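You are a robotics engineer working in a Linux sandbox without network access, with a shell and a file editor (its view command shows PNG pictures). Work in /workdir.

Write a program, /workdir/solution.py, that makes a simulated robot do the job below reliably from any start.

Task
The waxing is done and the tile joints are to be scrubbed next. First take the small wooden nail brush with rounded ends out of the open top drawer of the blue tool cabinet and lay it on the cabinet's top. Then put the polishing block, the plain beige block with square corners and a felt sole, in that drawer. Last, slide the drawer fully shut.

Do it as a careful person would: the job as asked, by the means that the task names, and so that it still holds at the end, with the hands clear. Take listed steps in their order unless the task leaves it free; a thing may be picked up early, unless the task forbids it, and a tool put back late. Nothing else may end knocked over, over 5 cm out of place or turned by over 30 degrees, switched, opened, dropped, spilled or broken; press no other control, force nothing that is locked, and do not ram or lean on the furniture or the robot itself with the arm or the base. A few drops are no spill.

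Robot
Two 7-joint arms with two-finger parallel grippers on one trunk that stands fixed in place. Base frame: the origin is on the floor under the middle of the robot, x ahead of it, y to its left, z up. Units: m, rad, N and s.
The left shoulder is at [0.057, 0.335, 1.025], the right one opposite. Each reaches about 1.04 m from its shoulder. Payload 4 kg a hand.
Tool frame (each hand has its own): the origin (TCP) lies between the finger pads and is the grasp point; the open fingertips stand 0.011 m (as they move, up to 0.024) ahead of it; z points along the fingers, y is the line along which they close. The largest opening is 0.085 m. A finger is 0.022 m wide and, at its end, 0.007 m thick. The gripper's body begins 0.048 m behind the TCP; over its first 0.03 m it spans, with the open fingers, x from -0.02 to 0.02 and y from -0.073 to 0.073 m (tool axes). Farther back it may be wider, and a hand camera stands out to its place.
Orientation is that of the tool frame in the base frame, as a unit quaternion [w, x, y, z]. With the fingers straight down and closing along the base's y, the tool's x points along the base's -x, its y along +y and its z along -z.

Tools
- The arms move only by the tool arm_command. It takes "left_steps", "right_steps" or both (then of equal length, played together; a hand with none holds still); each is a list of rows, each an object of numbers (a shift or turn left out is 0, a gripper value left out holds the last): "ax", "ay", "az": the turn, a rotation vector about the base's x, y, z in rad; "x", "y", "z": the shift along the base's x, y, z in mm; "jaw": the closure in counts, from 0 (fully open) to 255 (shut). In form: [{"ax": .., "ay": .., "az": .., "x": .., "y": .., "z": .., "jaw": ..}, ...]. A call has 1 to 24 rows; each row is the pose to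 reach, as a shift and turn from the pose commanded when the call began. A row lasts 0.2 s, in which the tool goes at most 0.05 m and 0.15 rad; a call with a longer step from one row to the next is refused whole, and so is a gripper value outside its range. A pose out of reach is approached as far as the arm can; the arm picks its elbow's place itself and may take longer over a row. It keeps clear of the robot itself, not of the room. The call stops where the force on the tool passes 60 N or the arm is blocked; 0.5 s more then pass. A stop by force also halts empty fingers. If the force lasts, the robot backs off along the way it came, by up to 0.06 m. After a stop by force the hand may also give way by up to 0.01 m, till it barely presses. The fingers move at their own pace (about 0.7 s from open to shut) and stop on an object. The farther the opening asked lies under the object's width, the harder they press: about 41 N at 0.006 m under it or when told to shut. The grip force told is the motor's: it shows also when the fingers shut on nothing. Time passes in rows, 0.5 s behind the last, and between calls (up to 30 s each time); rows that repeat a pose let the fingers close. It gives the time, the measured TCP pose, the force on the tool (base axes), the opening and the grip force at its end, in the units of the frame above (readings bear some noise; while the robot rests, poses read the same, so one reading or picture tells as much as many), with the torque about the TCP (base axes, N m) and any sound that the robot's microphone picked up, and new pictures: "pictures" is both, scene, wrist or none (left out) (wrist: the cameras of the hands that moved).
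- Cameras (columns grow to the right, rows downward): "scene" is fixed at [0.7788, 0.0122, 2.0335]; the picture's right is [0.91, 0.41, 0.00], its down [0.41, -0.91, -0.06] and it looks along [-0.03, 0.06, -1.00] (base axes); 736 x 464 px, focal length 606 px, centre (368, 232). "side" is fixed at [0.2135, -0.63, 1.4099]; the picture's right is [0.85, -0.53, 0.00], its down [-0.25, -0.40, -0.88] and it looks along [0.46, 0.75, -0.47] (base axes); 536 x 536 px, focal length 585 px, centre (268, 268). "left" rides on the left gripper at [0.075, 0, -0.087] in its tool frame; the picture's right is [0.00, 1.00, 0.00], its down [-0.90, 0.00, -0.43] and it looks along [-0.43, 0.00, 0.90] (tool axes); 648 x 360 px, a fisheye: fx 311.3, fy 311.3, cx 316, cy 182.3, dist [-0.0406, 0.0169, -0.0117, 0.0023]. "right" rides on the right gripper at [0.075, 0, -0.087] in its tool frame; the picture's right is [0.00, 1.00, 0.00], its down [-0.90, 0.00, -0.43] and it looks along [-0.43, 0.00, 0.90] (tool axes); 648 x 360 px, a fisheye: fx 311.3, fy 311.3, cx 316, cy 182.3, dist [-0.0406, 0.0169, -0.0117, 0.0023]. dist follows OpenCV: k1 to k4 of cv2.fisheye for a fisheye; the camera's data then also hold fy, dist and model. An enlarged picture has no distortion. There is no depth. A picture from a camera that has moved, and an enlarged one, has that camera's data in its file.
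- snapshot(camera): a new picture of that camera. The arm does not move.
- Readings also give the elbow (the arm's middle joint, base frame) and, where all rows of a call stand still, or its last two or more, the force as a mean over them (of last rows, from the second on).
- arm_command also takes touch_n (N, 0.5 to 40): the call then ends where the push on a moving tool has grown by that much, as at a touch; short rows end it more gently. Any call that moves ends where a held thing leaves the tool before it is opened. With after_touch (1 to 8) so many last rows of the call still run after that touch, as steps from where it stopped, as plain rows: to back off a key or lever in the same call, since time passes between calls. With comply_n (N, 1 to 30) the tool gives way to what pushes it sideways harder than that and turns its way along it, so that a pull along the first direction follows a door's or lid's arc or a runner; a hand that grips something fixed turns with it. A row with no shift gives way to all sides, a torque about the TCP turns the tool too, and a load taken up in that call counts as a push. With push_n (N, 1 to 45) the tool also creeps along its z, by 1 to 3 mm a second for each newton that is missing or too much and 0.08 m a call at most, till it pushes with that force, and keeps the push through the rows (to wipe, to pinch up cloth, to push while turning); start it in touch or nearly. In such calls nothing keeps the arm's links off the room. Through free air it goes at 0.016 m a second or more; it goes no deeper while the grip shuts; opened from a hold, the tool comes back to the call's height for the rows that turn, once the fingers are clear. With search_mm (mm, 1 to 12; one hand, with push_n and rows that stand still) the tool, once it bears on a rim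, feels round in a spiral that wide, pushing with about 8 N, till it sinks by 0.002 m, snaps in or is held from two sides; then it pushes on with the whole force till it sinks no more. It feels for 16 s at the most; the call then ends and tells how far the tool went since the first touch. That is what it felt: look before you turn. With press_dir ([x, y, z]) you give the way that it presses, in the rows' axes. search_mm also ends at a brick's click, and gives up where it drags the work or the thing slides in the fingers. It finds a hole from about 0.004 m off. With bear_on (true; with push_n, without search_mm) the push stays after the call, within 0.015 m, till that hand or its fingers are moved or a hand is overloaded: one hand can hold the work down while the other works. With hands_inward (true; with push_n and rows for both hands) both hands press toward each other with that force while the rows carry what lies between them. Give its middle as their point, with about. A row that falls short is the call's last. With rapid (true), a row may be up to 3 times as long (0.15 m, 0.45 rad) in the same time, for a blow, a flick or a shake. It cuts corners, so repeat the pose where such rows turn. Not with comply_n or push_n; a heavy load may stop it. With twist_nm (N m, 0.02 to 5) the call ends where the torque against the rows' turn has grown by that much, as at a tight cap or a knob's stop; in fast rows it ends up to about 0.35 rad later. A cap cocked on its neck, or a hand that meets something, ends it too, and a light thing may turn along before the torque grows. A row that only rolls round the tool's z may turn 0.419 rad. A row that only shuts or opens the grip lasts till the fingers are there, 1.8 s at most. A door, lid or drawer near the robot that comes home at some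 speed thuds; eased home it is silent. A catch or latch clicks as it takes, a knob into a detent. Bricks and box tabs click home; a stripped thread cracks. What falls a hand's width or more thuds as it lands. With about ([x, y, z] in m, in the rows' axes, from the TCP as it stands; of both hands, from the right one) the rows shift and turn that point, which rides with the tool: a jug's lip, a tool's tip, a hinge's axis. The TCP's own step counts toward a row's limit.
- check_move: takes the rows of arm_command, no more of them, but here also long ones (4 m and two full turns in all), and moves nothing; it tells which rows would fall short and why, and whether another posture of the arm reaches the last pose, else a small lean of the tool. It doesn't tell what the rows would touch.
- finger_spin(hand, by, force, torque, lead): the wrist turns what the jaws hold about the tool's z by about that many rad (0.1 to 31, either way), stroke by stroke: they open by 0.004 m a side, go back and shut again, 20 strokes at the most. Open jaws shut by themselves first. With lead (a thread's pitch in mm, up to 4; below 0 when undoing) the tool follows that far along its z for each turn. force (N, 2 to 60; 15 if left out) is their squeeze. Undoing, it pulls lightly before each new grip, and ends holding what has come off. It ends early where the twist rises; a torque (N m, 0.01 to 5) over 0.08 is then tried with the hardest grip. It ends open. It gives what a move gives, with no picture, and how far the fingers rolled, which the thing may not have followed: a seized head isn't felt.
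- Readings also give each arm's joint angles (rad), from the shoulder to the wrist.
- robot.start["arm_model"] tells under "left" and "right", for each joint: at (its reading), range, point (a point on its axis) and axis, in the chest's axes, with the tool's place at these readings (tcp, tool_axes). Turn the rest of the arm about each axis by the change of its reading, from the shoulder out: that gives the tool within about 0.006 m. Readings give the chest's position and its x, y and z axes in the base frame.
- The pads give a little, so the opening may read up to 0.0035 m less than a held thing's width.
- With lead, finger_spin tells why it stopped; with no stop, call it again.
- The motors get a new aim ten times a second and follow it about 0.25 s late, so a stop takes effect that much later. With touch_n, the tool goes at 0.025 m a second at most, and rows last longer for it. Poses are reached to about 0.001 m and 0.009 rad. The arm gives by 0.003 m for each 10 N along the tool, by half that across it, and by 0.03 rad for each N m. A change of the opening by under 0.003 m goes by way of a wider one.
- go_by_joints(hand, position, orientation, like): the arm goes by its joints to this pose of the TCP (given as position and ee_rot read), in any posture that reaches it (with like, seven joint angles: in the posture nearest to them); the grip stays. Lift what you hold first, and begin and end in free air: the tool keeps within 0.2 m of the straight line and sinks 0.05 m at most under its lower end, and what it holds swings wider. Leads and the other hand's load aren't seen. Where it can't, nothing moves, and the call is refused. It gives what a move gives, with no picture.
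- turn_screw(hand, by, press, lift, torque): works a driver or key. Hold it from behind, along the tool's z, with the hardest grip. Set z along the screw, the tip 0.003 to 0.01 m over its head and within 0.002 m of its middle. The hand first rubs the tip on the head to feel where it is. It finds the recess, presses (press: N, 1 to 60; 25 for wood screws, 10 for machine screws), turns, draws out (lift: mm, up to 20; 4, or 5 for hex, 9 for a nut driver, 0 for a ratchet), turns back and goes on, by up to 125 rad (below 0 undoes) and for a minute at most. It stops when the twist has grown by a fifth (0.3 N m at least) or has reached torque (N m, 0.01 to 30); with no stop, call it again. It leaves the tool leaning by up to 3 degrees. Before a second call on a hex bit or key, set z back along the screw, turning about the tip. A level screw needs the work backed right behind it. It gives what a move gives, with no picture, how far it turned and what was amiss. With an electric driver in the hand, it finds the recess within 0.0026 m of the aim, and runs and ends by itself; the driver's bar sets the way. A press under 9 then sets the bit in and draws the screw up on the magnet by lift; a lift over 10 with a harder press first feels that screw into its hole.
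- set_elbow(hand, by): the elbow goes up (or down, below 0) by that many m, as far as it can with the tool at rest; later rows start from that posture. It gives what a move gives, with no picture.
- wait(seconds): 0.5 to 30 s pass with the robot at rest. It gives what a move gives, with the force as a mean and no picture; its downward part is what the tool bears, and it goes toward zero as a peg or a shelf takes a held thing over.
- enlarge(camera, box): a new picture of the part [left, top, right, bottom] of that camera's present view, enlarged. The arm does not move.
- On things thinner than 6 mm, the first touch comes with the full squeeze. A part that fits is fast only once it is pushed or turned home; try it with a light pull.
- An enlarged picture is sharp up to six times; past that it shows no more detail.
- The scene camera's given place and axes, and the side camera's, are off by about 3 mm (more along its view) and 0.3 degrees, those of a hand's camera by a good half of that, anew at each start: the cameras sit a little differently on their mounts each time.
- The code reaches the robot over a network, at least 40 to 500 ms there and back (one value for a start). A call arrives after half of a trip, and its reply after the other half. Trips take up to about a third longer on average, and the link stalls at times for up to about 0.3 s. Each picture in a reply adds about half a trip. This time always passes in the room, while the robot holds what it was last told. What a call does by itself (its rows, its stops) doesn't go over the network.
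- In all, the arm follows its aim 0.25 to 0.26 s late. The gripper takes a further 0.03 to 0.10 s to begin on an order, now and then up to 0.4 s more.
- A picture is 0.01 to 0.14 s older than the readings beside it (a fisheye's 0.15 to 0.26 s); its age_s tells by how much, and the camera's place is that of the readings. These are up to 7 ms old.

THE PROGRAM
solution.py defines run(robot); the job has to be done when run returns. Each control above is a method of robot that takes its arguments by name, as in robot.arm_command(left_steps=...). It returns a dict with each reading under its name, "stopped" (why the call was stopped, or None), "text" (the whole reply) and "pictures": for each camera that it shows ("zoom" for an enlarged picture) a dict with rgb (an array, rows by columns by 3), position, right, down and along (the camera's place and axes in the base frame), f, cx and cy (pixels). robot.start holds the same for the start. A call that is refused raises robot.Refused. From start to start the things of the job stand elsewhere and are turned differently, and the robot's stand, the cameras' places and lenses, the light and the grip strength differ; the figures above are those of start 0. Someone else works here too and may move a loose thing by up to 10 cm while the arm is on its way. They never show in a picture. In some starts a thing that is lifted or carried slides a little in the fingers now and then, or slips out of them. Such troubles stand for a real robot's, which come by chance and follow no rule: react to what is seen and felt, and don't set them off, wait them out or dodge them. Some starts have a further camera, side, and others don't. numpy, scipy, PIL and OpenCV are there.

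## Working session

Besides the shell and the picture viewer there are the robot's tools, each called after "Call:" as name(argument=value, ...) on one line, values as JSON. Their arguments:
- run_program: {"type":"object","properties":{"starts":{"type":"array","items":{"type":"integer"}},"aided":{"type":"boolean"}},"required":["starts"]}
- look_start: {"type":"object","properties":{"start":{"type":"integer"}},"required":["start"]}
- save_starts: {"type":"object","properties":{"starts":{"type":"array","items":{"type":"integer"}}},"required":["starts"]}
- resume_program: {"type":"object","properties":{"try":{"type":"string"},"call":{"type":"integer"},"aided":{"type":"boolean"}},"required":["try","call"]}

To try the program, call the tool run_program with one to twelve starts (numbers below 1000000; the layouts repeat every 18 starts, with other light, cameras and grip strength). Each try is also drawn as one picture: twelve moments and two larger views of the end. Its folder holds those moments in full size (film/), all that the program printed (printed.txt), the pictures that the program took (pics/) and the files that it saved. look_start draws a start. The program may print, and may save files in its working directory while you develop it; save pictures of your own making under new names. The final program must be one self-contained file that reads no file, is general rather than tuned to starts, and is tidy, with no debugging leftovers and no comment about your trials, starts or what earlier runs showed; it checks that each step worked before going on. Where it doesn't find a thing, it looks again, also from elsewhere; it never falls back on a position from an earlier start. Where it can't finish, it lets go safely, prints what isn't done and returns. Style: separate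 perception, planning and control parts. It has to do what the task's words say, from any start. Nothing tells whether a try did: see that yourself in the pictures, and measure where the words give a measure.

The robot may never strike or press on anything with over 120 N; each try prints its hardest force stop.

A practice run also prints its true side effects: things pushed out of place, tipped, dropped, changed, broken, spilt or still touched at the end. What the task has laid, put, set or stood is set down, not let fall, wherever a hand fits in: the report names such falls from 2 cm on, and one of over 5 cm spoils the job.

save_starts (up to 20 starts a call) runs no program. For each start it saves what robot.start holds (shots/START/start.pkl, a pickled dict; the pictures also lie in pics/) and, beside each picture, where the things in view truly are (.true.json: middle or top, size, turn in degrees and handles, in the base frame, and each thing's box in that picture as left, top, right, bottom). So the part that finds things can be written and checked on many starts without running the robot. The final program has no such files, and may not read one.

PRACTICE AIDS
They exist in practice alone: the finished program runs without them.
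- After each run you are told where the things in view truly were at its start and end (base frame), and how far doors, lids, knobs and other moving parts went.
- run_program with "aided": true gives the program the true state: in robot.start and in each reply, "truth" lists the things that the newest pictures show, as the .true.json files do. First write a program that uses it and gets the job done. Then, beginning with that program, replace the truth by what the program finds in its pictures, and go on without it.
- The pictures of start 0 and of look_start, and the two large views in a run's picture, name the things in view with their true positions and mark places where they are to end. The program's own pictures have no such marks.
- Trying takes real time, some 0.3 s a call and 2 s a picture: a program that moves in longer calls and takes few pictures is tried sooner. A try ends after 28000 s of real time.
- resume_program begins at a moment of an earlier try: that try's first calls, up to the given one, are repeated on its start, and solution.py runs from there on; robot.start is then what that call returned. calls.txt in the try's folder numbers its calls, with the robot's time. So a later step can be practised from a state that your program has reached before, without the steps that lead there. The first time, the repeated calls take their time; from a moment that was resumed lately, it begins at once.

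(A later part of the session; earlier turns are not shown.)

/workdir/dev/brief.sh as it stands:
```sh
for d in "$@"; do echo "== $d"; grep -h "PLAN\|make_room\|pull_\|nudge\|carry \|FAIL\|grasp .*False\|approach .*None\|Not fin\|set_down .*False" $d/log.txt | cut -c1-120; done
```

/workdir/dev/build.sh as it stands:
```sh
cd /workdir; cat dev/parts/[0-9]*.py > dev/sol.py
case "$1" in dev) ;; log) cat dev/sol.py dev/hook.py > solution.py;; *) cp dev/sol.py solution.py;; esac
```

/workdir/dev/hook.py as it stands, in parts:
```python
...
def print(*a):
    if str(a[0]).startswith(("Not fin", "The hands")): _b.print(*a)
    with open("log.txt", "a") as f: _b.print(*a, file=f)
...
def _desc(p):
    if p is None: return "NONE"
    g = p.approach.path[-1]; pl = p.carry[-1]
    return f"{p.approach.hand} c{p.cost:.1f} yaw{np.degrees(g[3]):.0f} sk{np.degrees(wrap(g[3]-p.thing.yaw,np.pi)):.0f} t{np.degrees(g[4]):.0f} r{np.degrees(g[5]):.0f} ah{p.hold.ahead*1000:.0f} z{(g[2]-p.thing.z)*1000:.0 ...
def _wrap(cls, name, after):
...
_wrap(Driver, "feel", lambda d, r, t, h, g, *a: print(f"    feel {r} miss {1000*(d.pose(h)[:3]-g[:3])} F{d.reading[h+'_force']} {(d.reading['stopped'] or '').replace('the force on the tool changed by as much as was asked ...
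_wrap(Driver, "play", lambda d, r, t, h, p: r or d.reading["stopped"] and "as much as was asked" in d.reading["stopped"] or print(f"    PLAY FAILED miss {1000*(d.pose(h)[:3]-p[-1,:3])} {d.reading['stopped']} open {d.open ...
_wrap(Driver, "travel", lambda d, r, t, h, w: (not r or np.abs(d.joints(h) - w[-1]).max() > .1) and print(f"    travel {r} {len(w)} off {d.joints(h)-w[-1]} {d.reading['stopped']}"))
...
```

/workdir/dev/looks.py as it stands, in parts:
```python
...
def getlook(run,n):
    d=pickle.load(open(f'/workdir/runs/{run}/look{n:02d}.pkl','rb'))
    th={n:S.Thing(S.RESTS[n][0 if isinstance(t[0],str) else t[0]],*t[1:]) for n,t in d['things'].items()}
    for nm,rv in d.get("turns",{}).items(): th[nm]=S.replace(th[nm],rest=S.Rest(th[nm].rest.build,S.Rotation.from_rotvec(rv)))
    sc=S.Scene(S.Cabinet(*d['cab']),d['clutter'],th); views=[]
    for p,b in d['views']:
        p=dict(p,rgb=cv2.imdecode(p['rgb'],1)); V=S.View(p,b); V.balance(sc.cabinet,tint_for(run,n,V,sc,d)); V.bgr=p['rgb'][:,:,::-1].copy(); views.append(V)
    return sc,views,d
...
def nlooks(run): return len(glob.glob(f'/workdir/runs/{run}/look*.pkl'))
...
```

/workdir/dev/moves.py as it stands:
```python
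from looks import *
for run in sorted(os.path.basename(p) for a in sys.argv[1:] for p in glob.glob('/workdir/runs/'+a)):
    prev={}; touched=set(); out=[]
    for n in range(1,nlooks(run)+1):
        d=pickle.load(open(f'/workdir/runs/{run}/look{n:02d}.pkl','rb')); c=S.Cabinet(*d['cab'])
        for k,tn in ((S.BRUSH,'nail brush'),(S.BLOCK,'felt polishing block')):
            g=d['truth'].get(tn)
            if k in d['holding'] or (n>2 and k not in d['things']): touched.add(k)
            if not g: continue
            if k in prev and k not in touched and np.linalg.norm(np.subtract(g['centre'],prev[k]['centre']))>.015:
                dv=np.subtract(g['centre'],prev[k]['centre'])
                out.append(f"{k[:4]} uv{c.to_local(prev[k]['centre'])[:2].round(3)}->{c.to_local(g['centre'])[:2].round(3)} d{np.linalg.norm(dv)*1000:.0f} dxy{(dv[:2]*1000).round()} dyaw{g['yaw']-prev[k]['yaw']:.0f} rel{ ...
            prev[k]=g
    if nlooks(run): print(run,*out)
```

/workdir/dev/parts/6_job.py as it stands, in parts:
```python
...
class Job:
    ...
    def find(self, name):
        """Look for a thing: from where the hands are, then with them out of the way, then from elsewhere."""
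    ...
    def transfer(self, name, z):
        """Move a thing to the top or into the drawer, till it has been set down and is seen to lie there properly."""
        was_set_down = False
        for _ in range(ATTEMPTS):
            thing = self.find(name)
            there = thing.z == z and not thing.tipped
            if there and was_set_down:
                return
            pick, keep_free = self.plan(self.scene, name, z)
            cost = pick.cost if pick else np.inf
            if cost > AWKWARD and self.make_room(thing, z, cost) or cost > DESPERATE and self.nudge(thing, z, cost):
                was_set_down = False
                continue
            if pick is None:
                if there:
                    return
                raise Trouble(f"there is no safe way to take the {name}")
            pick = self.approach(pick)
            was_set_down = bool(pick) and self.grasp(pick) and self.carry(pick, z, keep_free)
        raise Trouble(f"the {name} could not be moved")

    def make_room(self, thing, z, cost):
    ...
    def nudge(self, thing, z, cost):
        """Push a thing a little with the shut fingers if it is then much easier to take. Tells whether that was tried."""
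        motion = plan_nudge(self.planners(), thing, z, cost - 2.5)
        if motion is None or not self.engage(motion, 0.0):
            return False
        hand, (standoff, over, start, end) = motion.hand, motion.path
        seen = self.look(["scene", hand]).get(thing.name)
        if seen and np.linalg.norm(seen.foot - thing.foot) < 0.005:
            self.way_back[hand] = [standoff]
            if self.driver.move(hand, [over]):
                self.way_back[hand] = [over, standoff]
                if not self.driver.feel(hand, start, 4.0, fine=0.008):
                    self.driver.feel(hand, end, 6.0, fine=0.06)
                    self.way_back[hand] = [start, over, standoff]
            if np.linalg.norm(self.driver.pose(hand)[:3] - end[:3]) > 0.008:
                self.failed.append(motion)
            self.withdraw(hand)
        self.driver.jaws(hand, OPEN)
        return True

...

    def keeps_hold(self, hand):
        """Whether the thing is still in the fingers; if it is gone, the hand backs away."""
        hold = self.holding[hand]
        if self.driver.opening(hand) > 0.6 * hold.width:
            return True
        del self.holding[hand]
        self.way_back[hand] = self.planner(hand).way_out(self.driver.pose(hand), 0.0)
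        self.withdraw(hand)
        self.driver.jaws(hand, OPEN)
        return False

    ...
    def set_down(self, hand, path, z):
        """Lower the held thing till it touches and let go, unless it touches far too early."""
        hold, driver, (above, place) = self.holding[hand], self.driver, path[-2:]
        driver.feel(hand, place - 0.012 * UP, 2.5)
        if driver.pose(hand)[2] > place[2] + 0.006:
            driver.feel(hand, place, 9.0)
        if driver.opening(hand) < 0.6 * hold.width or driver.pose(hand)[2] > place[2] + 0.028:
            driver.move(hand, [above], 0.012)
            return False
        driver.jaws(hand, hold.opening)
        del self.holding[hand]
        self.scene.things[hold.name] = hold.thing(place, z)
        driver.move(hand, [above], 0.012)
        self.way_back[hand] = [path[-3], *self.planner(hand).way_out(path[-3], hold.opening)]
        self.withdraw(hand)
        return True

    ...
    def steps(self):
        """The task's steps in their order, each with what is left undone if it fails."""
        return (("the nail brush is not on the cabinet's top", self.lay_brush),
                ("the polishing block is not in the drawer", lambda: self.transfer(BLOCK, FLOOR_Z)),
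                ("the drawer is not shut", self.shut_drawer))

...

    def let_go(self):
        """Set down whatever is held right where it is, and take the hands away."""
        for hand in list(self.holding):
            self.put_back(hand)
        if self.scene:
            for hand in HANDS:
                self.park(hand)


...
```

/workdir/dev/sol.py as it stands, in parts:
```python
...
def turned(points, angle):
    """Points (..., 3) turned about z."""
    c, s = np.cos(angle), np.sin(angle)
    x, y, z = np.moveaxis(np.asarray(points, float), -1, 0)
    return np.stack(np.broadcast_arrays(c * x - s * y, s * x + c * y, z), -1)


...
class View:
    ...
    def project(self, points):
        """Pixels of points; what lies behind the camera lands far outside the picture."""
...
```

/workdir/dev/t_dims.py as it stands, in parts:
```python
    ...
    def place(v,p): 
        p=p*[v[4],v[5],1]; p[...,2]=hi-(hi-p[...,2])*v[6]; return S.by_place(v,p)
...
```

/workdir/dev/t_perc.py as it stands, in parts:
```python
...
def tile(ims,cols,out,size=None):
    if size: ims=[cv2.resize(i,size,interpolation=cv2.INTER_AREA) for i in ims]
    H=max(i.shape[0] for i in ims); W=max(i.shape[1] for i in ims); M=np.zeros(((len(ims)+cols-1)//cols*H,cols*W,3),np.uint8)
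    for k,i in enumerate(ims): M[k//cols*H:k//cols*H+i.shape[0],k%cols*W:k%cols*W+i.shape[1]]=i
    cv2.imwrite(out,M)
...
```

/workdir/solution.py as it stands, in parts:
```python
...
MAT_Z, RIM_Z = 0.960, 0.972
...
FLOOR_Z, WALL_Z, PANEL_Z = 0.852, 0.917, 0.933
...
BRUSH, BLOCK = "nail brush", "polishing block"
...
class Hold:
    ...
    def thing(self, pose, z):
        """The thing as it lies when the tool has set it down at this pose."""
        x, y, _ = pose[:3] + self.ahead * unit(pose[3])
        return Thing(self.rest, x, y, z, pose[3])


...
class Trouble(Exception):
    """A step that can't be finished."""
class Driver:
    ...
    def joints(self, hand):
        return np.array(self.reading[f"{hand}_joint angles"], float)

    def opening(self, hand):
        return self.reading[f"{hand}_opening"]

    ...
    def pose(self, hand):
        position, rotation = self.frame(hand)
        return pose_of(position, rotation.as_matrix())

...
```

View /workdir/dev/m0.png

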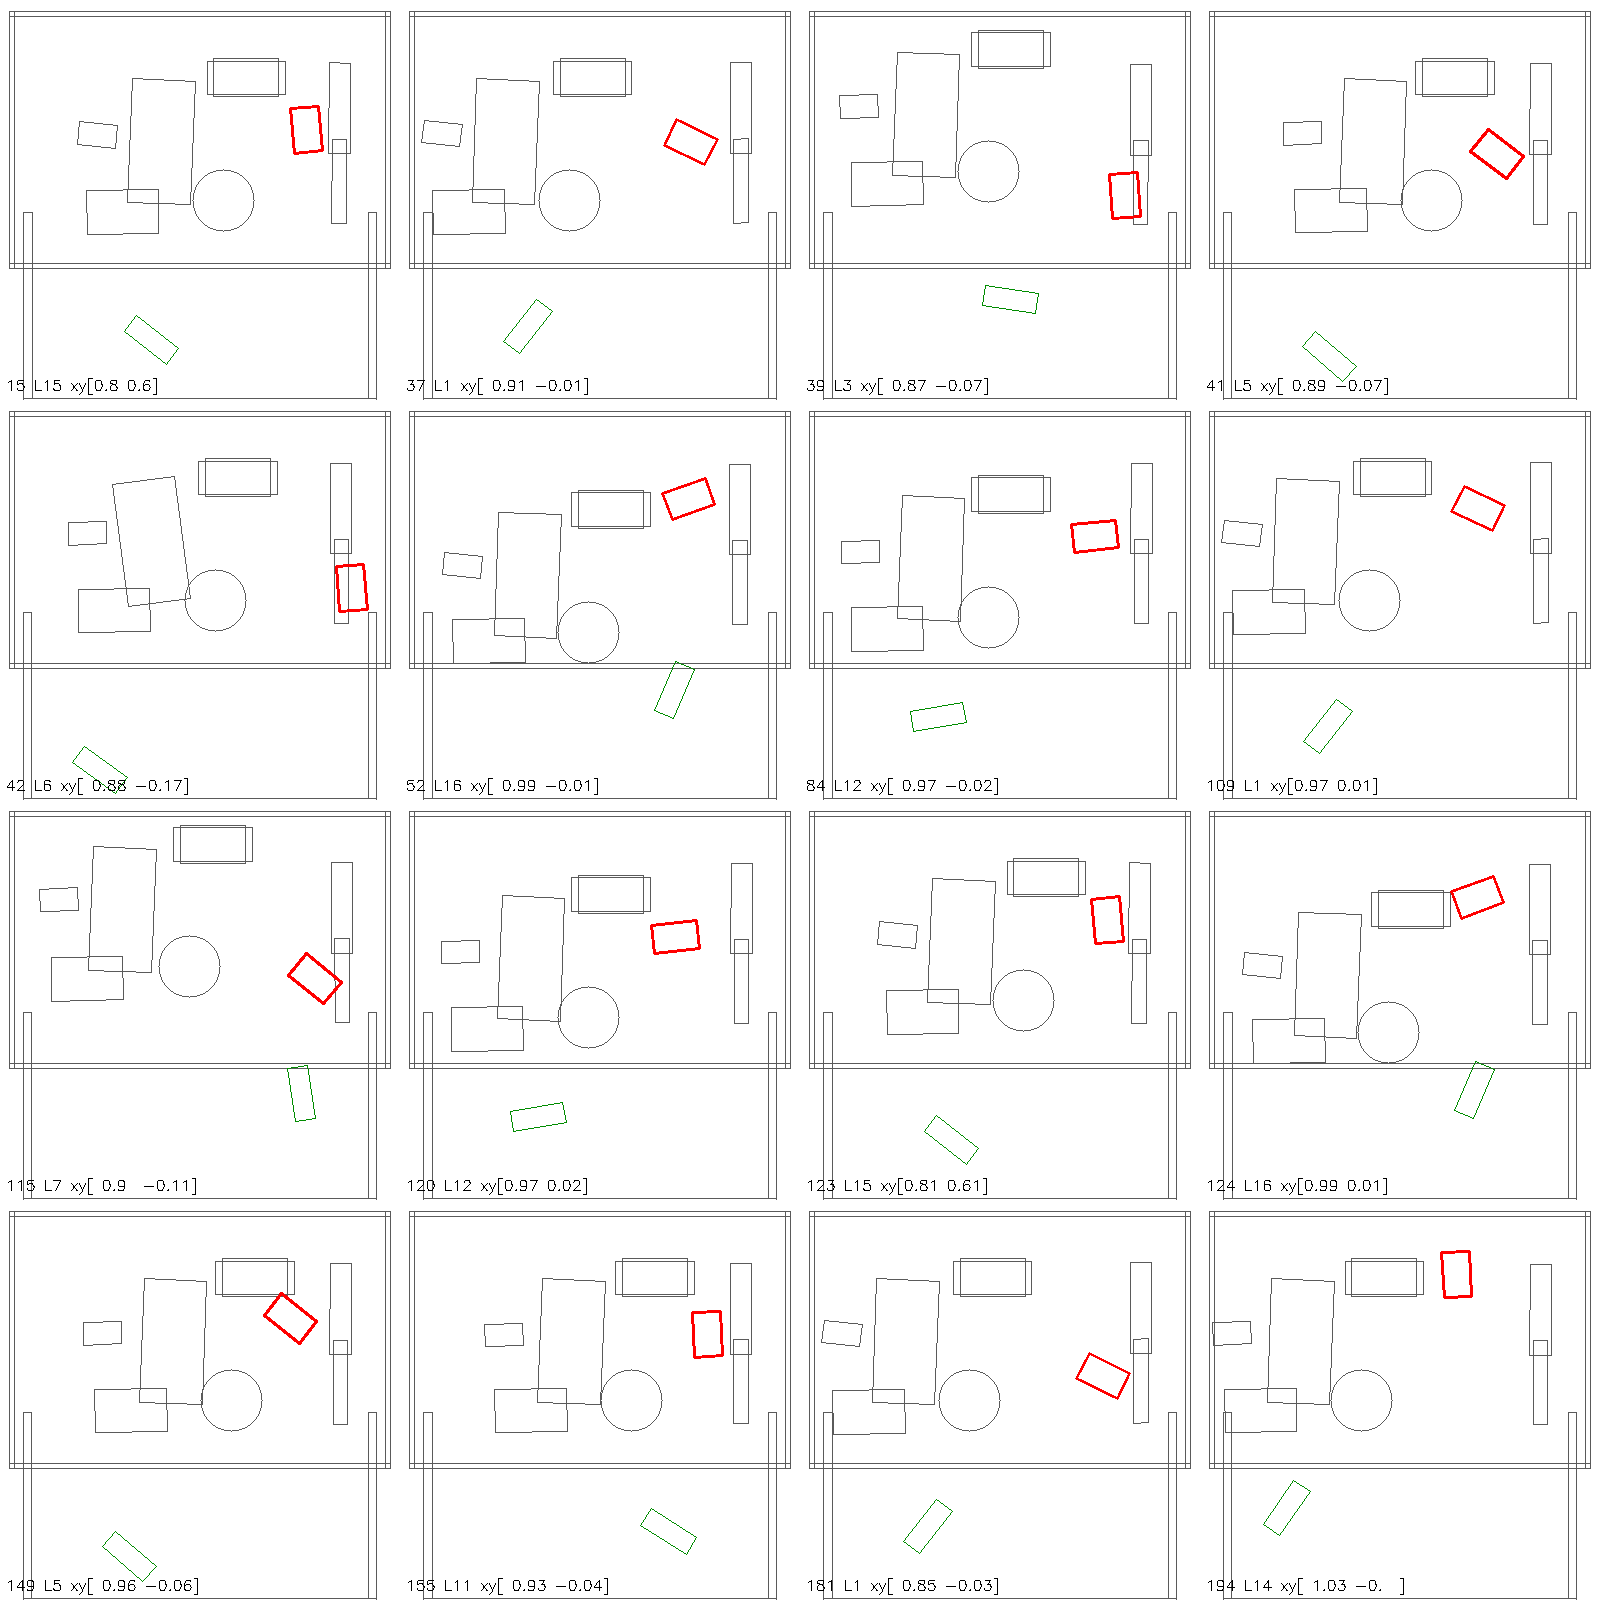

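```bash
cd /workdir; grep -n -A14 "^\[118\] PLAN" runs/016_start16/log.txt | cut -c1-230; grep -n "" runs/016_start16/calls.txt | sed -n 78,100p | cut -c1-200
```

```text
33:[118] PLAN 1.7s left c3.5 yaw140 sk30 t-53 r-9 ah-6 z38 o85 -> [0.539 0.212 0.89  1.048]
34-    jaws left 0.085 -> 0.0847 F[0.2, 0.2, 0.6] grip 0.0
35-[133] look13 0.9s ['N0 [-0.052 -0.018  0.96 ] yaw-34.3 q1.00 ERR(-2.1,-2.7,-0.3)', 'P0 [-0.003 -0.162  0.96 ] yaw109.8 q1.00 ERR(-2.3,-2.8,-0.2)'] {}
36-[138] look14 1.3s ['N0 [-0.052 -0.018  0.96 ] yaw-34.2 q0.79 ERR(-2.3,-3.1,-0.2)', 'P0 [-0.004 -0.161  0.96 ] yaw109.4 q0.91 ERR(-3.7,-1.6,-0.6)'] {}
37-[140] approach 3s -> left c3.5 yaw140 sk30 t-53 r-9 ah-6 z38 o85 -> [0.539 0.212 0.89  1.048]
38-    feel False miss [ 0.702  1.41  -3.273] F[-0.6, 0.0, -0.8]  open 0.0847 
39-    jaws left 0.000 -> 0.0539 F[-0.8, 0.7, 4.2] grip 31.8
40-[145] grasp 0s -> True
41-    PLAY FAILED miss [-0.198 -0.69  -5.744] None open 0.0523 q[ 0.335  1.019  0.086  0.639 -0.471  0.623 -2.435] {}
42-[148] look15 1.3s ['N0 [-0.052 -0.018  0.96 ] yaw-34.2 q0.79 ERR(-2.3,-3.1,-0.2)'] {}
43-    PLAY FAILED miss [ 1.839 -0.771 39.552] stopped in row 3 (left hand): the held thing left the tool; the commanded pose is now the measured one open 0.0002 q[-0.452  1.054 -0.668  1.157 -0.227  1.518 -1.049] {}
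44-    feel True miss [ 1.839 -0.771 39.552] F[0.6, 0.4, -0.2] stopped in row 3 (left hand): the held thing left the tool open 0.0002 
45-    feel True miss [ 1.339 -1.171 16.852] F[-0.1, 0.1, 0.4] stopped in row 8 (left hand): touch open 0.0002 
46-[162] set_down 0s -> False
47-    jaws left 0.085 -> 0.0845 F[-0.3, 0.4, -0.9] grip 0.0
78:78 117.3 s snapshot
79:79 118.5 s wait
80:80 118.6 s snapshot
81:81 126.3 s go_by_joints
82:82 131.1 s go_by_joints
83:83 132.1 s arm_command
84:84 132.2 s snapshot
85:85 133.4 s wait
86:86 133.4 s snapshot
87:87 135.8 s arm_command
88:88 137.0 s arm_command
89:89 137.1 s snapshot
90:90 138.3 s wait
91:91 138.4 s snapshot
92:92 140.5 s arm_command
93:93 143.3 s arm_command
94:94 145.0 s arm_command
95:95 146.7 s arm_command
96:96 146.8 s snapshot
97:97 148.0 s wait
98:98 148.1 s snapshot
99:99 150.2 s arm_command
100:100 151.6 s arm_command
```

```bash
cd /workdir; python - <<'E'
p='dev/parts/6_job.py'; s=open(p).read()
def rep(a,b):
    global s
    assert s.count(a)==1,(s.count(a),a); s=s.replace(a,b)
rep('''            there = thing.z == z and not thing.tipped
            if there and was_set_down:
                return
''','''            if was_set_down and thing.z == z and not thing.tipped:
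                return
''')
rep('''            if pick is None:
                if there:
                    return
                raise Trouble(f"there is no safe way to take the {name}")
''','''            if pick is None:
                break
''')
rep('''        raise Trouble(f"the {name} could not be moved")
''','''        thing = self.find(name)
        if thing.z != z:
            raise Trouble(f"no safe way was found to move the {name}")
        if thing.tipped:
            print(f"The {name} could not be set on its sole.")
''')
rep('''        if seen and np.linalg.norm(seen.foot - thing.foot) < 0.005:
''','''        if seen and seen.rest.size == thing.rest.size and np.linalg.norm(seen.foot - thing.foot) < 0.005:
''')
rep('''    def keeps_hold(self, hand):
        """Whether the thing is still in the fingers; if it is gone, the hand backs away."""
        hold = self.holding[hand]
        if self.driver.opening(hand) > 0.6 * hold.width:
            return True
''','''    def grips(self, hand):
        return self.driver.opening(hand) > 0.6 * self.holding[hand].width

    def keeps_hold(self, hand):
        """Whether the thing is still in the fingers; if it is gone, the hand backs away."""
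        if self.grips(hand):
            return True
''')
rep('''        if driver.pose(hand)[2] > place[2] + 0.006:
''','''        if self.grips(hand) and driver.pose(hand)[2] > place[2] + 0.006:
''')
rep('''        if driver.opening(hand) < 0.6 * hold.width or driver.pose(hand)[2] > place[2] + 0.028:
''','''        if not self.grips(hand) or driver.pose(hand)[2] > place[2] + 0.028:
''')
rep('''lambda: self.transfer(BLOCK, FLOOR_Z)),''','''self.stow_block),''')
rep('''    def let_go(self):''','''    def stow_block(self):
        self.transfer(BLOCK, FLOOR_Z)
        if BRUSH not in self.scene.things or self.scene.things[BRUSH].z != MAT_Z:
            self.transfer(BRUSH, MAT_Z)

    def let_go(self):''')
open(p,'w').write(s)
p='dev/hook.py'; s=open(p).read()
rep('''("Not fin", "The hands")''','''("Not fin", "The ")''')
rep('''open {d.opening(h)} q{d.joints(h)}"''','''open {d.opening(h)} F{d.reading[h+'_force']} q{d.joints(h)}"''')
rep('''o{p.hold.opening*1000:.0f} -> ''','''o{p.hold.opening*1000:.0f}{' SLIDE' * (len(p.lift) > 1)} -> ''')
open(p,'w').write(s)
E
sh dev/build.sh log; python -c "import ast;ast.parse(open('solution.py').read())"
```

```text
(no output)
```

Call:
run_program(starts=[198,199,200,201,202,203,204,205,206], aided=true)

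```text
start 198: the program ran to its end; ended at 213 s after 106 calls; force stops 0; side effects: none; picture: runs/017_start198/film.png
truly, at the start (base frame, m): nail brush middle [0.625, 0.008, 0.869], turned 163.0 degrees; cabinet top top [0.918, 0.1, 0.96], turned -90.0 degrees; felt polishing block middle [0.848, -0.031, 0.976], turned -105.0 degrees; top cabinet drawer inside top [0.659, 0.1, 0.852], turned -90.0 degrees; top cabinet drawer middle [0.569, 0.1, 0.872], slid to 0.25 (shut 0.0, open 0.375); batch card middle [0.79, 0.265, 0.96], turned -90.0 degrees
truly, at the end (base frame, m): nail brush middle [0.773, 0.385, 0.977], turned -176.0 degrees; cabinet top top [0.918, 0.1, 0.96], turned -90.0 degrees; felt polishing block middle [0.857, -0.005, 0.868], turned -149.0 degrees; top cabinet drawer middle [0.819, 0.1, 0.872], slid to -0.0 (shut 0.0, open 0.375)
truly, parts that move: top cabinet drawer slides from 0 (shut) to 375 (open) mm: 250 at the start, -0 to 250 on the way, -0 at the end; second cabinet drawer slides from 0 (shut) to 375 (open) mm: 0 at the start, 0 to 0 on the way, 0 at the end; degreaser bottle trigger turns from 0 (shut) to 20 (open) degrees: -0 at the start, -0 to -0 on the way, -0 at the end; third cabinet drawer slides from 0 (shut) to 375 (open) mm: 0 at the start, 0 to 0 on the way, 0 at the end; fourth cabinet drawer slides from 0 (shut) to 375 (open) mm: 0 at the start, 0 to 0 on the way, 0 at the end

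start 199: the program ran to its end; ended at 213 s after 106 calls; force stops 0; side effects: none; picture: runs/017_start199/film.png
truly, at the start (base frame, m): nail brush middle [0.585, 0.279, 0.869], turned 142.0 degrees; cabinet top top [0.918, 0.15, 0.96], turned -90.0 degrees; felt polishing block middle [0.903, 0.04, 0.976], turned 64.0 degrees; top cabinet drawer inside top [0.659, 0.15, 0.852], turned -90.0 degrees; top cabinet drawer middle [0.569, 0.15, 0.872], slid to 0.25 (shut 0.0, open 0.375); batch card middle [0.79, 0.384, 0.96], turned -90.0 degrees
truly, at the end (base frame, m): nail brush middle [0.903, 0.437, 0.986], turned -173.0 degrees; cabinet top top [0.918, 0.15, 0.96], turned -90.0 degrees; felt polishing block middle [0.864, 0.062, 0.868], turned 36.0 degrees; top cabinet drawer middle [0.819, 0.15, 0.872], slid to -0.0 (shut 0.0, open 0.375)
truly, parts that move: top cabinet drawer slides from 0 (shut) to 375 (open) mm: 250 at the start, -0 to 250 on the way, -0 at the end; second cabinet drawer slides from 0 (shut) to 375 (open) mm: 0 at the start, 0 to 0 on the way, 0 at the end; third cabinet drawer slides from 0 (shut) to 375 (open) mm: 0 at the start, 0 to 0 on the way, 0 at the end; fourth cabinet drawer slides from 0 (shut) to 375 (open) mm: 0 at the start, 0 to 0 on the way, 0 at the end; degreaser bottle trigger turns from 0 (shut) to 20 (open) degrees: -0 at the start, -0 to -0 on the way, -0 at the end

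start 200: the program ran to its end; ended at 314 s after 144 calls; force stops 0; side effects: none; picture: runs/017_start200/film.png
truly, at the start (base frame, m): nail brush middle [0.561, -0.03, 0.869], turned -29.0 degrees; cabinet top top [0.968, 0.1, 0.96], turned -90.0 degrees; felt polishing block middle [0.894, -0.061, 0.976], turned -51.0 degrees; top cabinet drawer inside top [0.709, 0.1, 0.852], turned -90.0 degrees; top cabinet drawer middle [0.619, 0.1, 0.872], slid to 0.25 (shut 0.0, open 0.375)
truly, at the end (base frame, m): nail brush middle [0.82, 0.161, 0.977], turned -127.0 degrees; cabinet top top [0.968, 0.1, 0.96], turned -90.0 degrees; felt polishing block middle [1.017, -0.036, 0.868], turned -32.0 degrees; top cabinet drawer middle [0.869, 0.1, 0.872], slid to -0.0 (shut 0.0, open 0.375)
truly, parts that move: top cabinet drawer slides from 0 (shut) to 375 (open) mm: 250 at the start, -0 to 357 on the way, -0 at the end; second cabinet drawer slides from 0 (shut) to 375 (open) mm: 0 at the start, 0 to 0 on the way, 0 at the end; third cabinet drawer slides from 0 (shut) to 375 (open) mm: 0 at the start, 0 to 0 on the way, 0 at the end; degreaser bottle trigger turns from 0 (shut) to 20 (open) degrees: -0 at the start, -0 to -0 on the way, -0 at the end; fourth cabinet drawer slides from 0 (shut) to 375 (open) mm: 0 at the start, 0 to 0 on the way, 0 at the end

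start 201: the program ran to its end; ended at 212 s after 122 calls; force stops 0; side effects: none; picture: runs/017_start201/film.png
truly, at the start (base frame, m): nail brush middle [0.683, 0.131, 0.869], turned -98.0 degrees; cabinet top top [0.968, 0.15, 0.96], turned -90.0 degrees; felt polishing block middle [0.811, -0.02, 0.976], turned 4.0 degrees; top cabinet drawer inside top [0.709, 0.15, 0.852], turned -90.0 degrees; top cabinet drawer middle [0.619, 0.15, 0.872], slid to 0.25 (shut 0.0, open 0.375)
truly, at the end (base frame, m): nail brush middle [0.858, 0.074, 0.977], turned 162.0 degrees; cabinet top top [0.968, 0.15, 0.96], turned -90.0 degrees; felt polishing block middle [0.922, -0.004, 0.868], turned 28.0 degrees; top cabinet drawer middle [0.869, 0.15, 0.872], slid to -0.0 (shut 0.0, open 0.375)
truly, parts that move: top cabinet drawer slides from 0 (shut) to 375 (open) mm: 250 at the start, -0 to 250 on the way, -0 at the end; second cabinet drawer slides from 0 (shut) to 375 (open) mm: 0 at the start, 0 to 0 on the way, 0 at the end; third cabinet drawer slides from 0 (shut) to 375 (open) mm: 0 at the start, 0 to 0 on the way, 0 at the end; fourth cabinet drawer slides from 0 (shut) to 375 (open) mm: 0 at the start, 0 to 0 on the way, 0 at the end; degreaser bottle trigger turns from 0 (shut) to 20 (open) degrees: -0 at the start, -0 to -0 on the way, -0 at the end

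start 202: the program ran to its end; ended at 198 s after 106 calls; force stops 0; side effects: none; picture: runs/017_start202/film.png
truly, at the start (base frame, m): nail brush middle [0.548, 0.231, 0.869], turned 87.0 degrees; cabinet top top [0.918, 0.1, 0.96], turned -90.0 degrees; felt polishing block middle [0.803, 0.011, 0.976], turned 2.0 degrees; top cabinet drawer inside top [0.659, 0.1, 0.852], turned -90.0 degrees; top cabinet drawer middle [0.569, 0.1, 0.872], slid to 0.25 (shut 0.0, open 0.375); batch card middle [0.745, 0.3, 0.96], turned -90.0 degrees; paste wax tin middle [0.765, 0.12, 0.974], turned 0.0 degrees
truly, at the end (base frame, m): nail brush middle [0.913, -0.051, 0.977], turned -2.0 degrees; cabinet top top [0.918, 0.1, 0.96], turned -90.0 degrees; felt polishing block middle [0.869, 0.039, 0.868], turned -28.0 degrees; top cabinet drawer middle [0.819, 0.1, 0.872], slid to -0.0 (shut 0.0, open 0.375)
truly, parts that move: top cabinet drawer slides from 0 (shut) to 375 (open) mm: 250 at the start, -0 to 250 on the way, -0 at the end; degreaser bottle trigger turns from 0 (shut) to 20 (open) degrees: -0 at the start, -0 to -0 on the way, -0 at the end; second cabinet drawer slides from 0 (shut) to 375 (open) mm: 0 at the start, 0 to 0 on the way, 0 at the end; third cabinet drawer slides from 0 (shut) to 375 (open) mm: 0 at the start, 0 to 0 on the way, 0 at the end; fourth cabinet drawer slides from 0 (shut) to 375 (open) mm: 0 at the start, 0 to 0 on the way, 0 at the end

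start 203: the program ran to its end; ended at 214 s after 108 calls; force stops 0; side effects: none; picture: runs/017_start203/film.png
truly, at the start (base frame, m): nail brush middle [0.531, 0.226, 0.869], turned 49.0 degrees; cabinet top top [0.918, 0.1, 0.96], turned -90.0 degrees; felt polishing block middle [0.929, -0.007, 0.976], turned -128.0 degrees; top cabinet drawer inside top [0.659, 0.1, 0.852], turned -90.0 degrees; top cabinet drawer middle [0.569, 0.1, 0.872], slid to 0.25 (shut 0.0, open 0.375)
truly, at the end (base frame, m): nail brush middle [0.772, 0.34, 0.977], turned -180.0 degrees; cabinet top top [0.918, 0.1, 0.96], turned -90.0 degrees; felt polishing block middle [0.861, 0.011, 0.868], turned -147.0 degrees; top cabinet drawer middle [0.819, 0.1, 0.872], slid to -0.0 (shut 0.0, open 0.375)
truly, parts that move: top cabinet drawer slides from 0 (shut) to 375 (open) mm: 250 at the start, -0 to 250 on the way, -0 at the end; second cabinet drawer slides from 0 (shut) to 375 (open) mm: 0 at the start, 0 to 0 on the way, 0 at the end; third cabinet drawer slides from 0 (shut) to 375 (open) mm: 0 at the start, 0 to 0 on the way, 0 at the end; fourth cabinet drawer slides from 0 (shut) to 375 (open) mm: 0 at the start, 0 to 0 on the way, 0 at the end; degreaser bottle trigger turns from 0 (shut) to 20 (open) degrees: -0 at the start, -0 to -0 on the way, -0 at the end

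start 204: the program ran to its end; ended at 244 s after 117 calls; force stops 0; side effects: none; picture: runs/017_start204/film.png
truly, at the start (base frame, m): nail brush middle [0.557, 0.278, 0.869], turned 54.0 degrees; cabinet top top [0.968, 0.1, 0.96], turned -90.0 degrees; felt polishing block middle [0.867, -0.079, 0.976], turned 4.0 degrees; top cabinet drawer inside top [0.709, 0.1, 0.852], turned -90.0 degrees; top cabinet drawer middle [0.619, 0.1, 0.872], slid to 0.25 (shut 0.0, open 0.375)
truly, at the end (base frame, m): nail brush middle [0.832, 0.369, 0.977], turned -178.0 degrees; cabinet top top [0.968, 0.1, 0.96], turned -90.0 degrees; felt polishing block middle [1.023, -0.069, 0.868], turned -33.0 degrees; top cabinet drawer middle [0.869, 0.1, 0.872], slid to -0.0 (shut 0.0, open 0.375)
truly, parts that move: top cabinet drawer slides from 0 (shut) to 375 (open) mm: 250 at the start, -0 to 354.3 on the way, -0 at the end; second cabinet drawer slides from 0 (shut) to 375 (open) mm: 0 at the start, 0 to 0 on the way, 0 at the end; third cabinet drawer slides from 0 (shut) to 375 (open) mm: 0 at the start, 0 to 0 on the way, 0 at the end; degreaser bottle trigger turns from 0 (shut) to 20 (open) degrees: -0 at the start, -0 to -0 on the way, -0 at the end; fourth cabinet drawer slides from 0 (shut) to 375 (open) mm: 0 at the start, 0 to 0 on the way, 0 at the end

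start 205: the program ran to its end; ended at 199 s after 96 calls; force stops 0; side effects: none; picture: runs/017_start205/film.png
truly, at the start (base frame, m): nail brush middle [0.694, -0.081, 0.869], turned -172.0 degrees; cabinet top top [0.968, 0.1, 0.96], turned -90.0 degrees; felt polishing block middle [0.832, -0.066, 0.976], turned 51.0 degrees; top cabinet drawer inside top [0.709, 0.1, 0.852], turned -90.0 degrees; top cabinet drawer middle [0.619, 0.1, 0.872], slid to 0.25 (shut 0.0, open 0.375)
truly, at the end (base frame, m): nail brush middle [0.832, 0.042, 0.977], turned 159.0 degrees; cabinet top top [0.968, 0.1, 0.96], turned -90.0 degrees; felt polishing block middle [0.849, -0.175, 0.976], turned 44.0 degrees; top cabinet drawer inside top [0.709, 0.1, 0.852], turned -90.0 degrees; top cabinet drawer middle [0.619, 0.1, 0.872], slid to 0.25 (shut 0.0, open 0.375)
truly, parts that move: top cabinet drawer slides from 0 (shut) to 375 (open) mm: 250 at the start, 250 to 250 on the way, 250 at the end; second cabinet drawer slides from 0 (shut) to 375 (open) mm: 0 at the start, 0 to 0 on the way, 0 at the end; third cabinet drawer slides from 0 (shut) to 375 (open) mm: 0 at the start, 0 to 0 on the way, 0 at the end; fourth cabinet drawer slides from 0 (shut) to 375 (open) mm: 0 at the start, 0 to 0 on the way, 0 at the end; degreaser bottle trigger turns from 0 (shut) to 20 (open) degrees: -0 at the start, -0 to -0 on the way, -0 at the end
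Not finished, as no safe way was found to move the polishing block: the polishing block is not in the drawer; the drawer is not shut.

start 206: the program ran to its end; ended at 199 s after 117 calls; force stops 0; side effects: none; picture: runs/017_start206/film.png
truly, at the start (base frame, m): nail brush middle [0.58, -0.072, 0.869], turned 168.0 degrees; cabinet top top [0.918, 0.1, 0.96], turned -90.0 degrees; felt polishing block middle [0.808, -0.042, 0.976], turned -113.0 degrees; top cabinet drawer inside top [0.659, 0.1, 0.852], turned -90.0 degrees; top cabinet drawer middle [0.569, 0.1, 0.872], slid to 0.25 (shut 0.0, open 0.375)
truly, at the end (base frame, m): nail brush middle [0.76, 0.202, 0.977], turned 124.0 degrees; cabinet top top [0.918, 0.1, 0.96], turned -90.0 degrees; felt polishing block middle [0.856, -0.007, 0.868], turned -149.0 degrees; top cabinet drawer middle [0.819, 0.1, 0.872], slid to -0.0 (shut 0.0, open 0.375)
truly, parts that move: top cabinet drawer slides from 0 (shut) to 375 (open) mm: 250 at the start, -0 to 250 on the way, -0 at the end; second cabinet drawer slides from 0 (shut) to 375 (open) mm: 0 at the start, 0 to 0 on the way, 0 at the end; third cabinet drawer slides from 0 (shut) to 375 (open) mm: 0 at the start, 0 to 0 on the way, 0 at the end; fourth cabinet drawer slides from 0 (shut) to 375 (open) mm: 0 at the start, 0 to 0 on the way, 0 at the end; degreaser bottle trigger turns from 0 (shut) to 20 (open) degrees: -0 at the start, -0 to -0 on the way, -0 at the end
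```

```bash
cd /workdir; sh dev/brief.sh runs/017_start199 runs/017_start200 runs/017_start204 runs/017_start205; python dev/moves.py '017*'
```

```text
== runs/017_start199
[44] PLAN 6.1s left c2.1 yaw-28 sk10 t38 r0 ah5 z40 o71 -> [0.898 0.435 1.    0.128]
    PLAY FAILED miss [0.139 1.458 9.957] None open 0.0361 F[-2.3, -0.1, 6.3] q[-0.003  0.953  0.414  0.698 -0.449  0.878
    PLAY FAILED miss [-0.661 -1.642 -9.743] None open 0.0701 F[0.0, 0.3, -0.3] q[-0.016  0.974  0.426  0.579 -0.435  0.9
[106] carry 1s -> True
[111] PLAN 1.5s right c2.7 yaw44 sk-20 t53 r-9 ah6 z29 o85 -> [0.607 0.057 0.881 0.623]
[169] carry 1s -> True
== runs/017_start200
[40] PLAN 11.3s right c4.1 yaw131 sk-20 t38 r-9 ah18 z32 o71 -> [0.791 0.118 0.992 0.556]
[40] PLAN 10.6s right c2.9 yaw131 sk-20 t38 r-9 ah18 z32 o71 -> [0.791 0.088 0.992 0.526]
[40] PLAN 7.8s right c2.2 yaw131 sk-20 t53 r0 ah6 z26 o71 -> [0.813 0.169 0.986 0.591]
[40] PLAN 10.2s right c1.9 yaw131 sk-20 t53 r0 ah6 z26 o71 -> [0.813 0.169 0.986 0.591]
[104] pull_drawer 0s -> True
[104] make_room 29s -> True
[106] PLAN 15.8s right c2.0 yaw131 sk-20 t53 r0 ah20 z26 o71 -> [0.807 0.141 0.986 0.926]
    PLAY FAILED miss [-1.223 -0.177  7.169] None open 0.036 F[-0.8, -2.7, 5.2] q[ 0.312  1.016 -0.337  0.819 -0.309  0.5
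    PLAY FAILED miss [-0.323 -0.277 -8.1  ] None open 0.0706 F[0.7, -0.2, -0.4] q[ 0.337  1.005 -0.293  0.735 -0.291  0.
[177] carry 1s -> True
[181] PLAN 1.5s left c0.9 yaw-41 sk10 t53 r0 ah6 z25 o85 -> [ 0.657 -0.079  0.877 -0.605]
    PLAY FAILED miss [-0.37  -0.913 -0.956] stopped in row 4 (left hand): the held thing left the tool; the commanded po
[220] carry 1s -> False
[222] PLAN 1.5s left c0.6 yaw-32 sk10 t45 r0 ah6 z26 o85 -> [ 0.657 -0.035  0.878 -0.553]
[262] carry 1s -> True
== runs/017_start204
[34] PLAN 19.9s NONE
[34] PLAN 14.6s left c3.5 yaw-146 sk-20 t22 r9 ah16 z33 o71 -> [0.802 0.369 0.993 0.046]
[34] PLAN 7.5s left c2.3 yaw-126 sk0 t22 r0 ah28 z29 o52 -> [0.803 0.368 0.989 0.045]
[34] PLAN 7.3s left c2.0 yaw-126 sk0 t30 r0 ah29 z29 o61 -> [0.802 0.368 0.989 0.045]
[96] pull_drawer 0s -> True
[96] make_room 30s -> True
[97] PLAN 9.0s left c2.4 yaw-125 sk0 t38 r0 ah18 z29 o52 -> [0.812 0.369 0.989 0.045]
[153] carry 1s -> True
[157] PLAN 1.1s left c3.2 yaw-24 sk-30 t53 r-9 ah18 z29 o85 -> [ 0.648 -0.056  0.881 -0.583]
[197] carry 1s -> True
== runs/017_start205
[39] PLAN 2.7s left c0.6 yaw8 sk0 t38 r0 ah5 z29 o61 -> [ 0.827  0.044  0.989 -0.364]
[95] carry 1s -> True
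[100] PLAN 1.4s right c2.9 yaw71 sk20 t30 r-18 ah4 z35 o85 -> [ 0.655 -0.05   0.888  0.448]
[126] approach 3s -> None
[128] PLAN 0.5s NONE
[128] make_room 0s -> False
[174] nudge 13s -> True
[176] PLAN 0.9s NONE
[176] make_room 0s -> False
[176] nudge 8s -> False
Not finished, as no safe way was found to move the polishing block: the polishing block is not in the drawer; the drawer
017_start198
017_start199
017_start200 nail uv[-0.4 -0.1]->[-0.5 -0.1] d107 dxy[-107.    0.] dyaw0 rel-29 t106
017_start201 poli uv[-0.2 -0.2]->[-0.1 -0.1] d53 dxy[45. 28.] dyaw-1 rel3 t119
017_start202
017_start203
017_start204 nail uv[-0.4  0.2]->[-0.5  0.2] d104 dxy[-104.    0.] dyaw0 rel54 t97
017_start205 poli uv[-0.1 -0.2]->[-0.1 -0.3] d98 dxy[ 26. -95.] dyaw-7 rel44 t122 poli uv[-0.1 -0.3]->[-0.1 -0.3] d17 dxy[ -9. -14.] dyaw0 rel44 t176
017_start206 nail uv[-0.3 -0.2]->[-0.3 -0.2] d67 dxy[63. 22.] dyaw1 rel-11 t66
```

View /workdir/runs/017_start205/film.png

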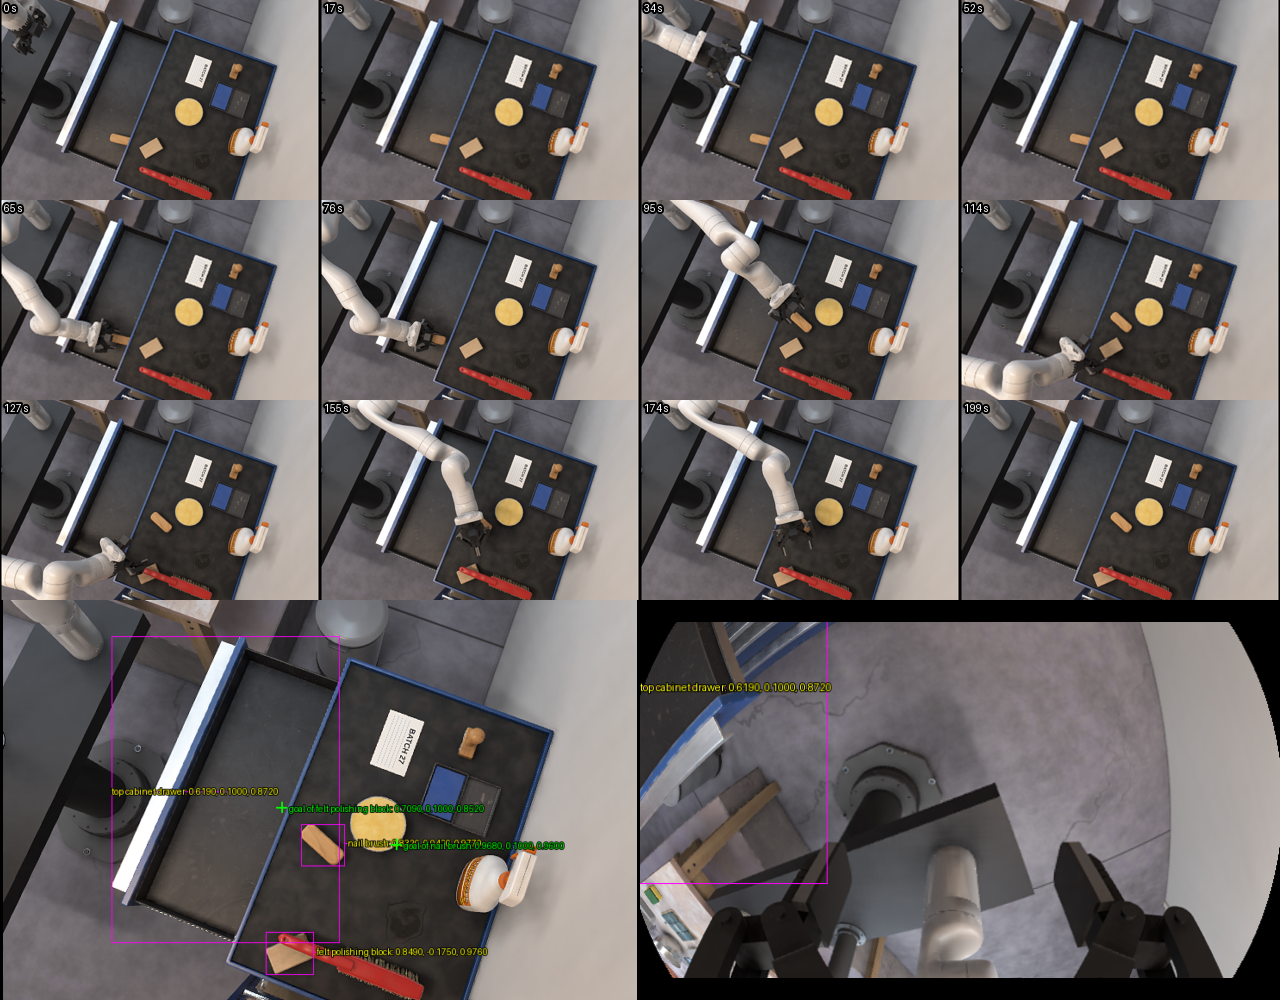

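```bash
cd /workdir; export OMP_NUM_THREADS=1; grep -n "look\|feel" runs/017_start205/log.txt | tail -12 | cut -c1-200; cat > dev/t_hb2.py <<'E'
from looks import *
ims=[]
for run,n in (('017_start205',9),('017_start205',10),('017_start205',12),('016_start10',10),('016_start10',9),('017_start204',11)):
    if n>nlooks(run): continue
    sc,views,d=getlook(run,n); V=[v for v in views if v.fisheye]
    if not V: continue
    V=V[0]; x,y,yaw=sc.clutter['hand brush']; W=lambda p:S.turned(np.array(p,float),yaw)+[x,y,.96]
    c=V.project(W([-.06,0,.05])); k=4; x0,y0=int(np.clip(c[0]-90,0,648-180)),int(np.clip(c[1]-55,0,360-110))
    im=cv2.resize(V.bgr[y0:y0+110,x0:x0+180],None,fx=k,fy=k,interpolation=cv2.INTER_CUBIC)
    for o in np.arange(-.135,.01,.027):
        z=.063+(-.085-o)*.13
        ring=np.array([[o,.01*np.cos(a),z+.008*np.sin(a)] for a in np.linspace(0,6.28,16)])
        cv2.polylines(im,[((V.project(W(ring))-[x0,y0]+.5)*k).astype(np.int32)],True,(0,255,0),1)
    ims.append(im)
tile(ims,2,'dev/m0.png')
E
python dev/t_hb2.py
```

```text
15:[78] look6 1.1s ['P0 [-0.136 -0.167  0.96 ] yaw51.5 q1.00 ERR(-1.3,1.3,0.5)'] {}
16:    feel True miss [ 0.231  0.113 12.291] F[-0.6, 0.4, 1.2] stopped in row 12 (left hand): touch open 0.0361 
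20:[97] look7 1.1s ['N0 [-0.136 -0.061  0.96 ] yaw-20.6 q1.00 ERR(-1.2,-0.9,0.4)', 'P0 [-0.136 -0.167  0.96 ] yaw51.5 q1.00 ERR(-1.3,0.8,0.5)'] {}
21:[100] look8 1.1s ['N0 [-0.136 -0.061  0.96 ] yaw-20.6 q1.00 ERR(-1.2,-0.9,0.4)', 'P0 [-0.136 -0.167  0.96 ] yaw51.5 q1.00 ERR(-1.3,0.8,0.5)'] {}
24:[116] look9 1.1s ['N0 [-0.136 -0.059  0.96 ] yaw-20.7 q0.90 ERR(-1.7,1.3,0.3)', 'P0 [-0.135 -0.166  0.96 ] yaw51.5 q1.00 ERR(-0.9,1.7,0.5)'] {}
25:[122] look10 1.6s ['N0 [-0.136 -0.059  0.96 ] yaw-20.7 q0.94 ERR(-1.8,1.2,0.3)', 'P0 [-0.11  -0.261  0.96 ] yaw43.8 q0.95 ERR(-1.5,2.1,-0.2)'] {}
27:[128] look11 1.1s ['N0 [-0.136 -0.059  0.96 ] yaw-20.8 q0.87 ERR(-1.7,1.3,0.2)', 'P0 [-0.11  -0.261  0.96 ] yaw43.9 q1.00 ERR(-1.3,2.0,-0.1)'] {}
31:[157] look12 3.0s ['P0 [-0.11  -0.261  0.96 ] yaw44.4 q1.00 ERR(-1.7,1.8,0.4)'] {}
32:    feel False miss [-0.491  0.885  0.574] F[-0.4, -0.8, -0.3]  open 0.0 
33:    feel False miss [-0.247 -0.445  0.574] F[-0.2, 1.0, 0.0]  open 0.0 
36:[176] look13 3.1s ['P0 [-0.119 -0.276  0.96 ] yaw44.3 q0.99 ERR(-1.1,1.4,0.3)'] {}
40:[190] look14 3.0s ['P0 [-0.119 -0.276  0.96 ] yaw44.3 q0.98 ERR(-1.1,1.2,0.3)'] {}
```

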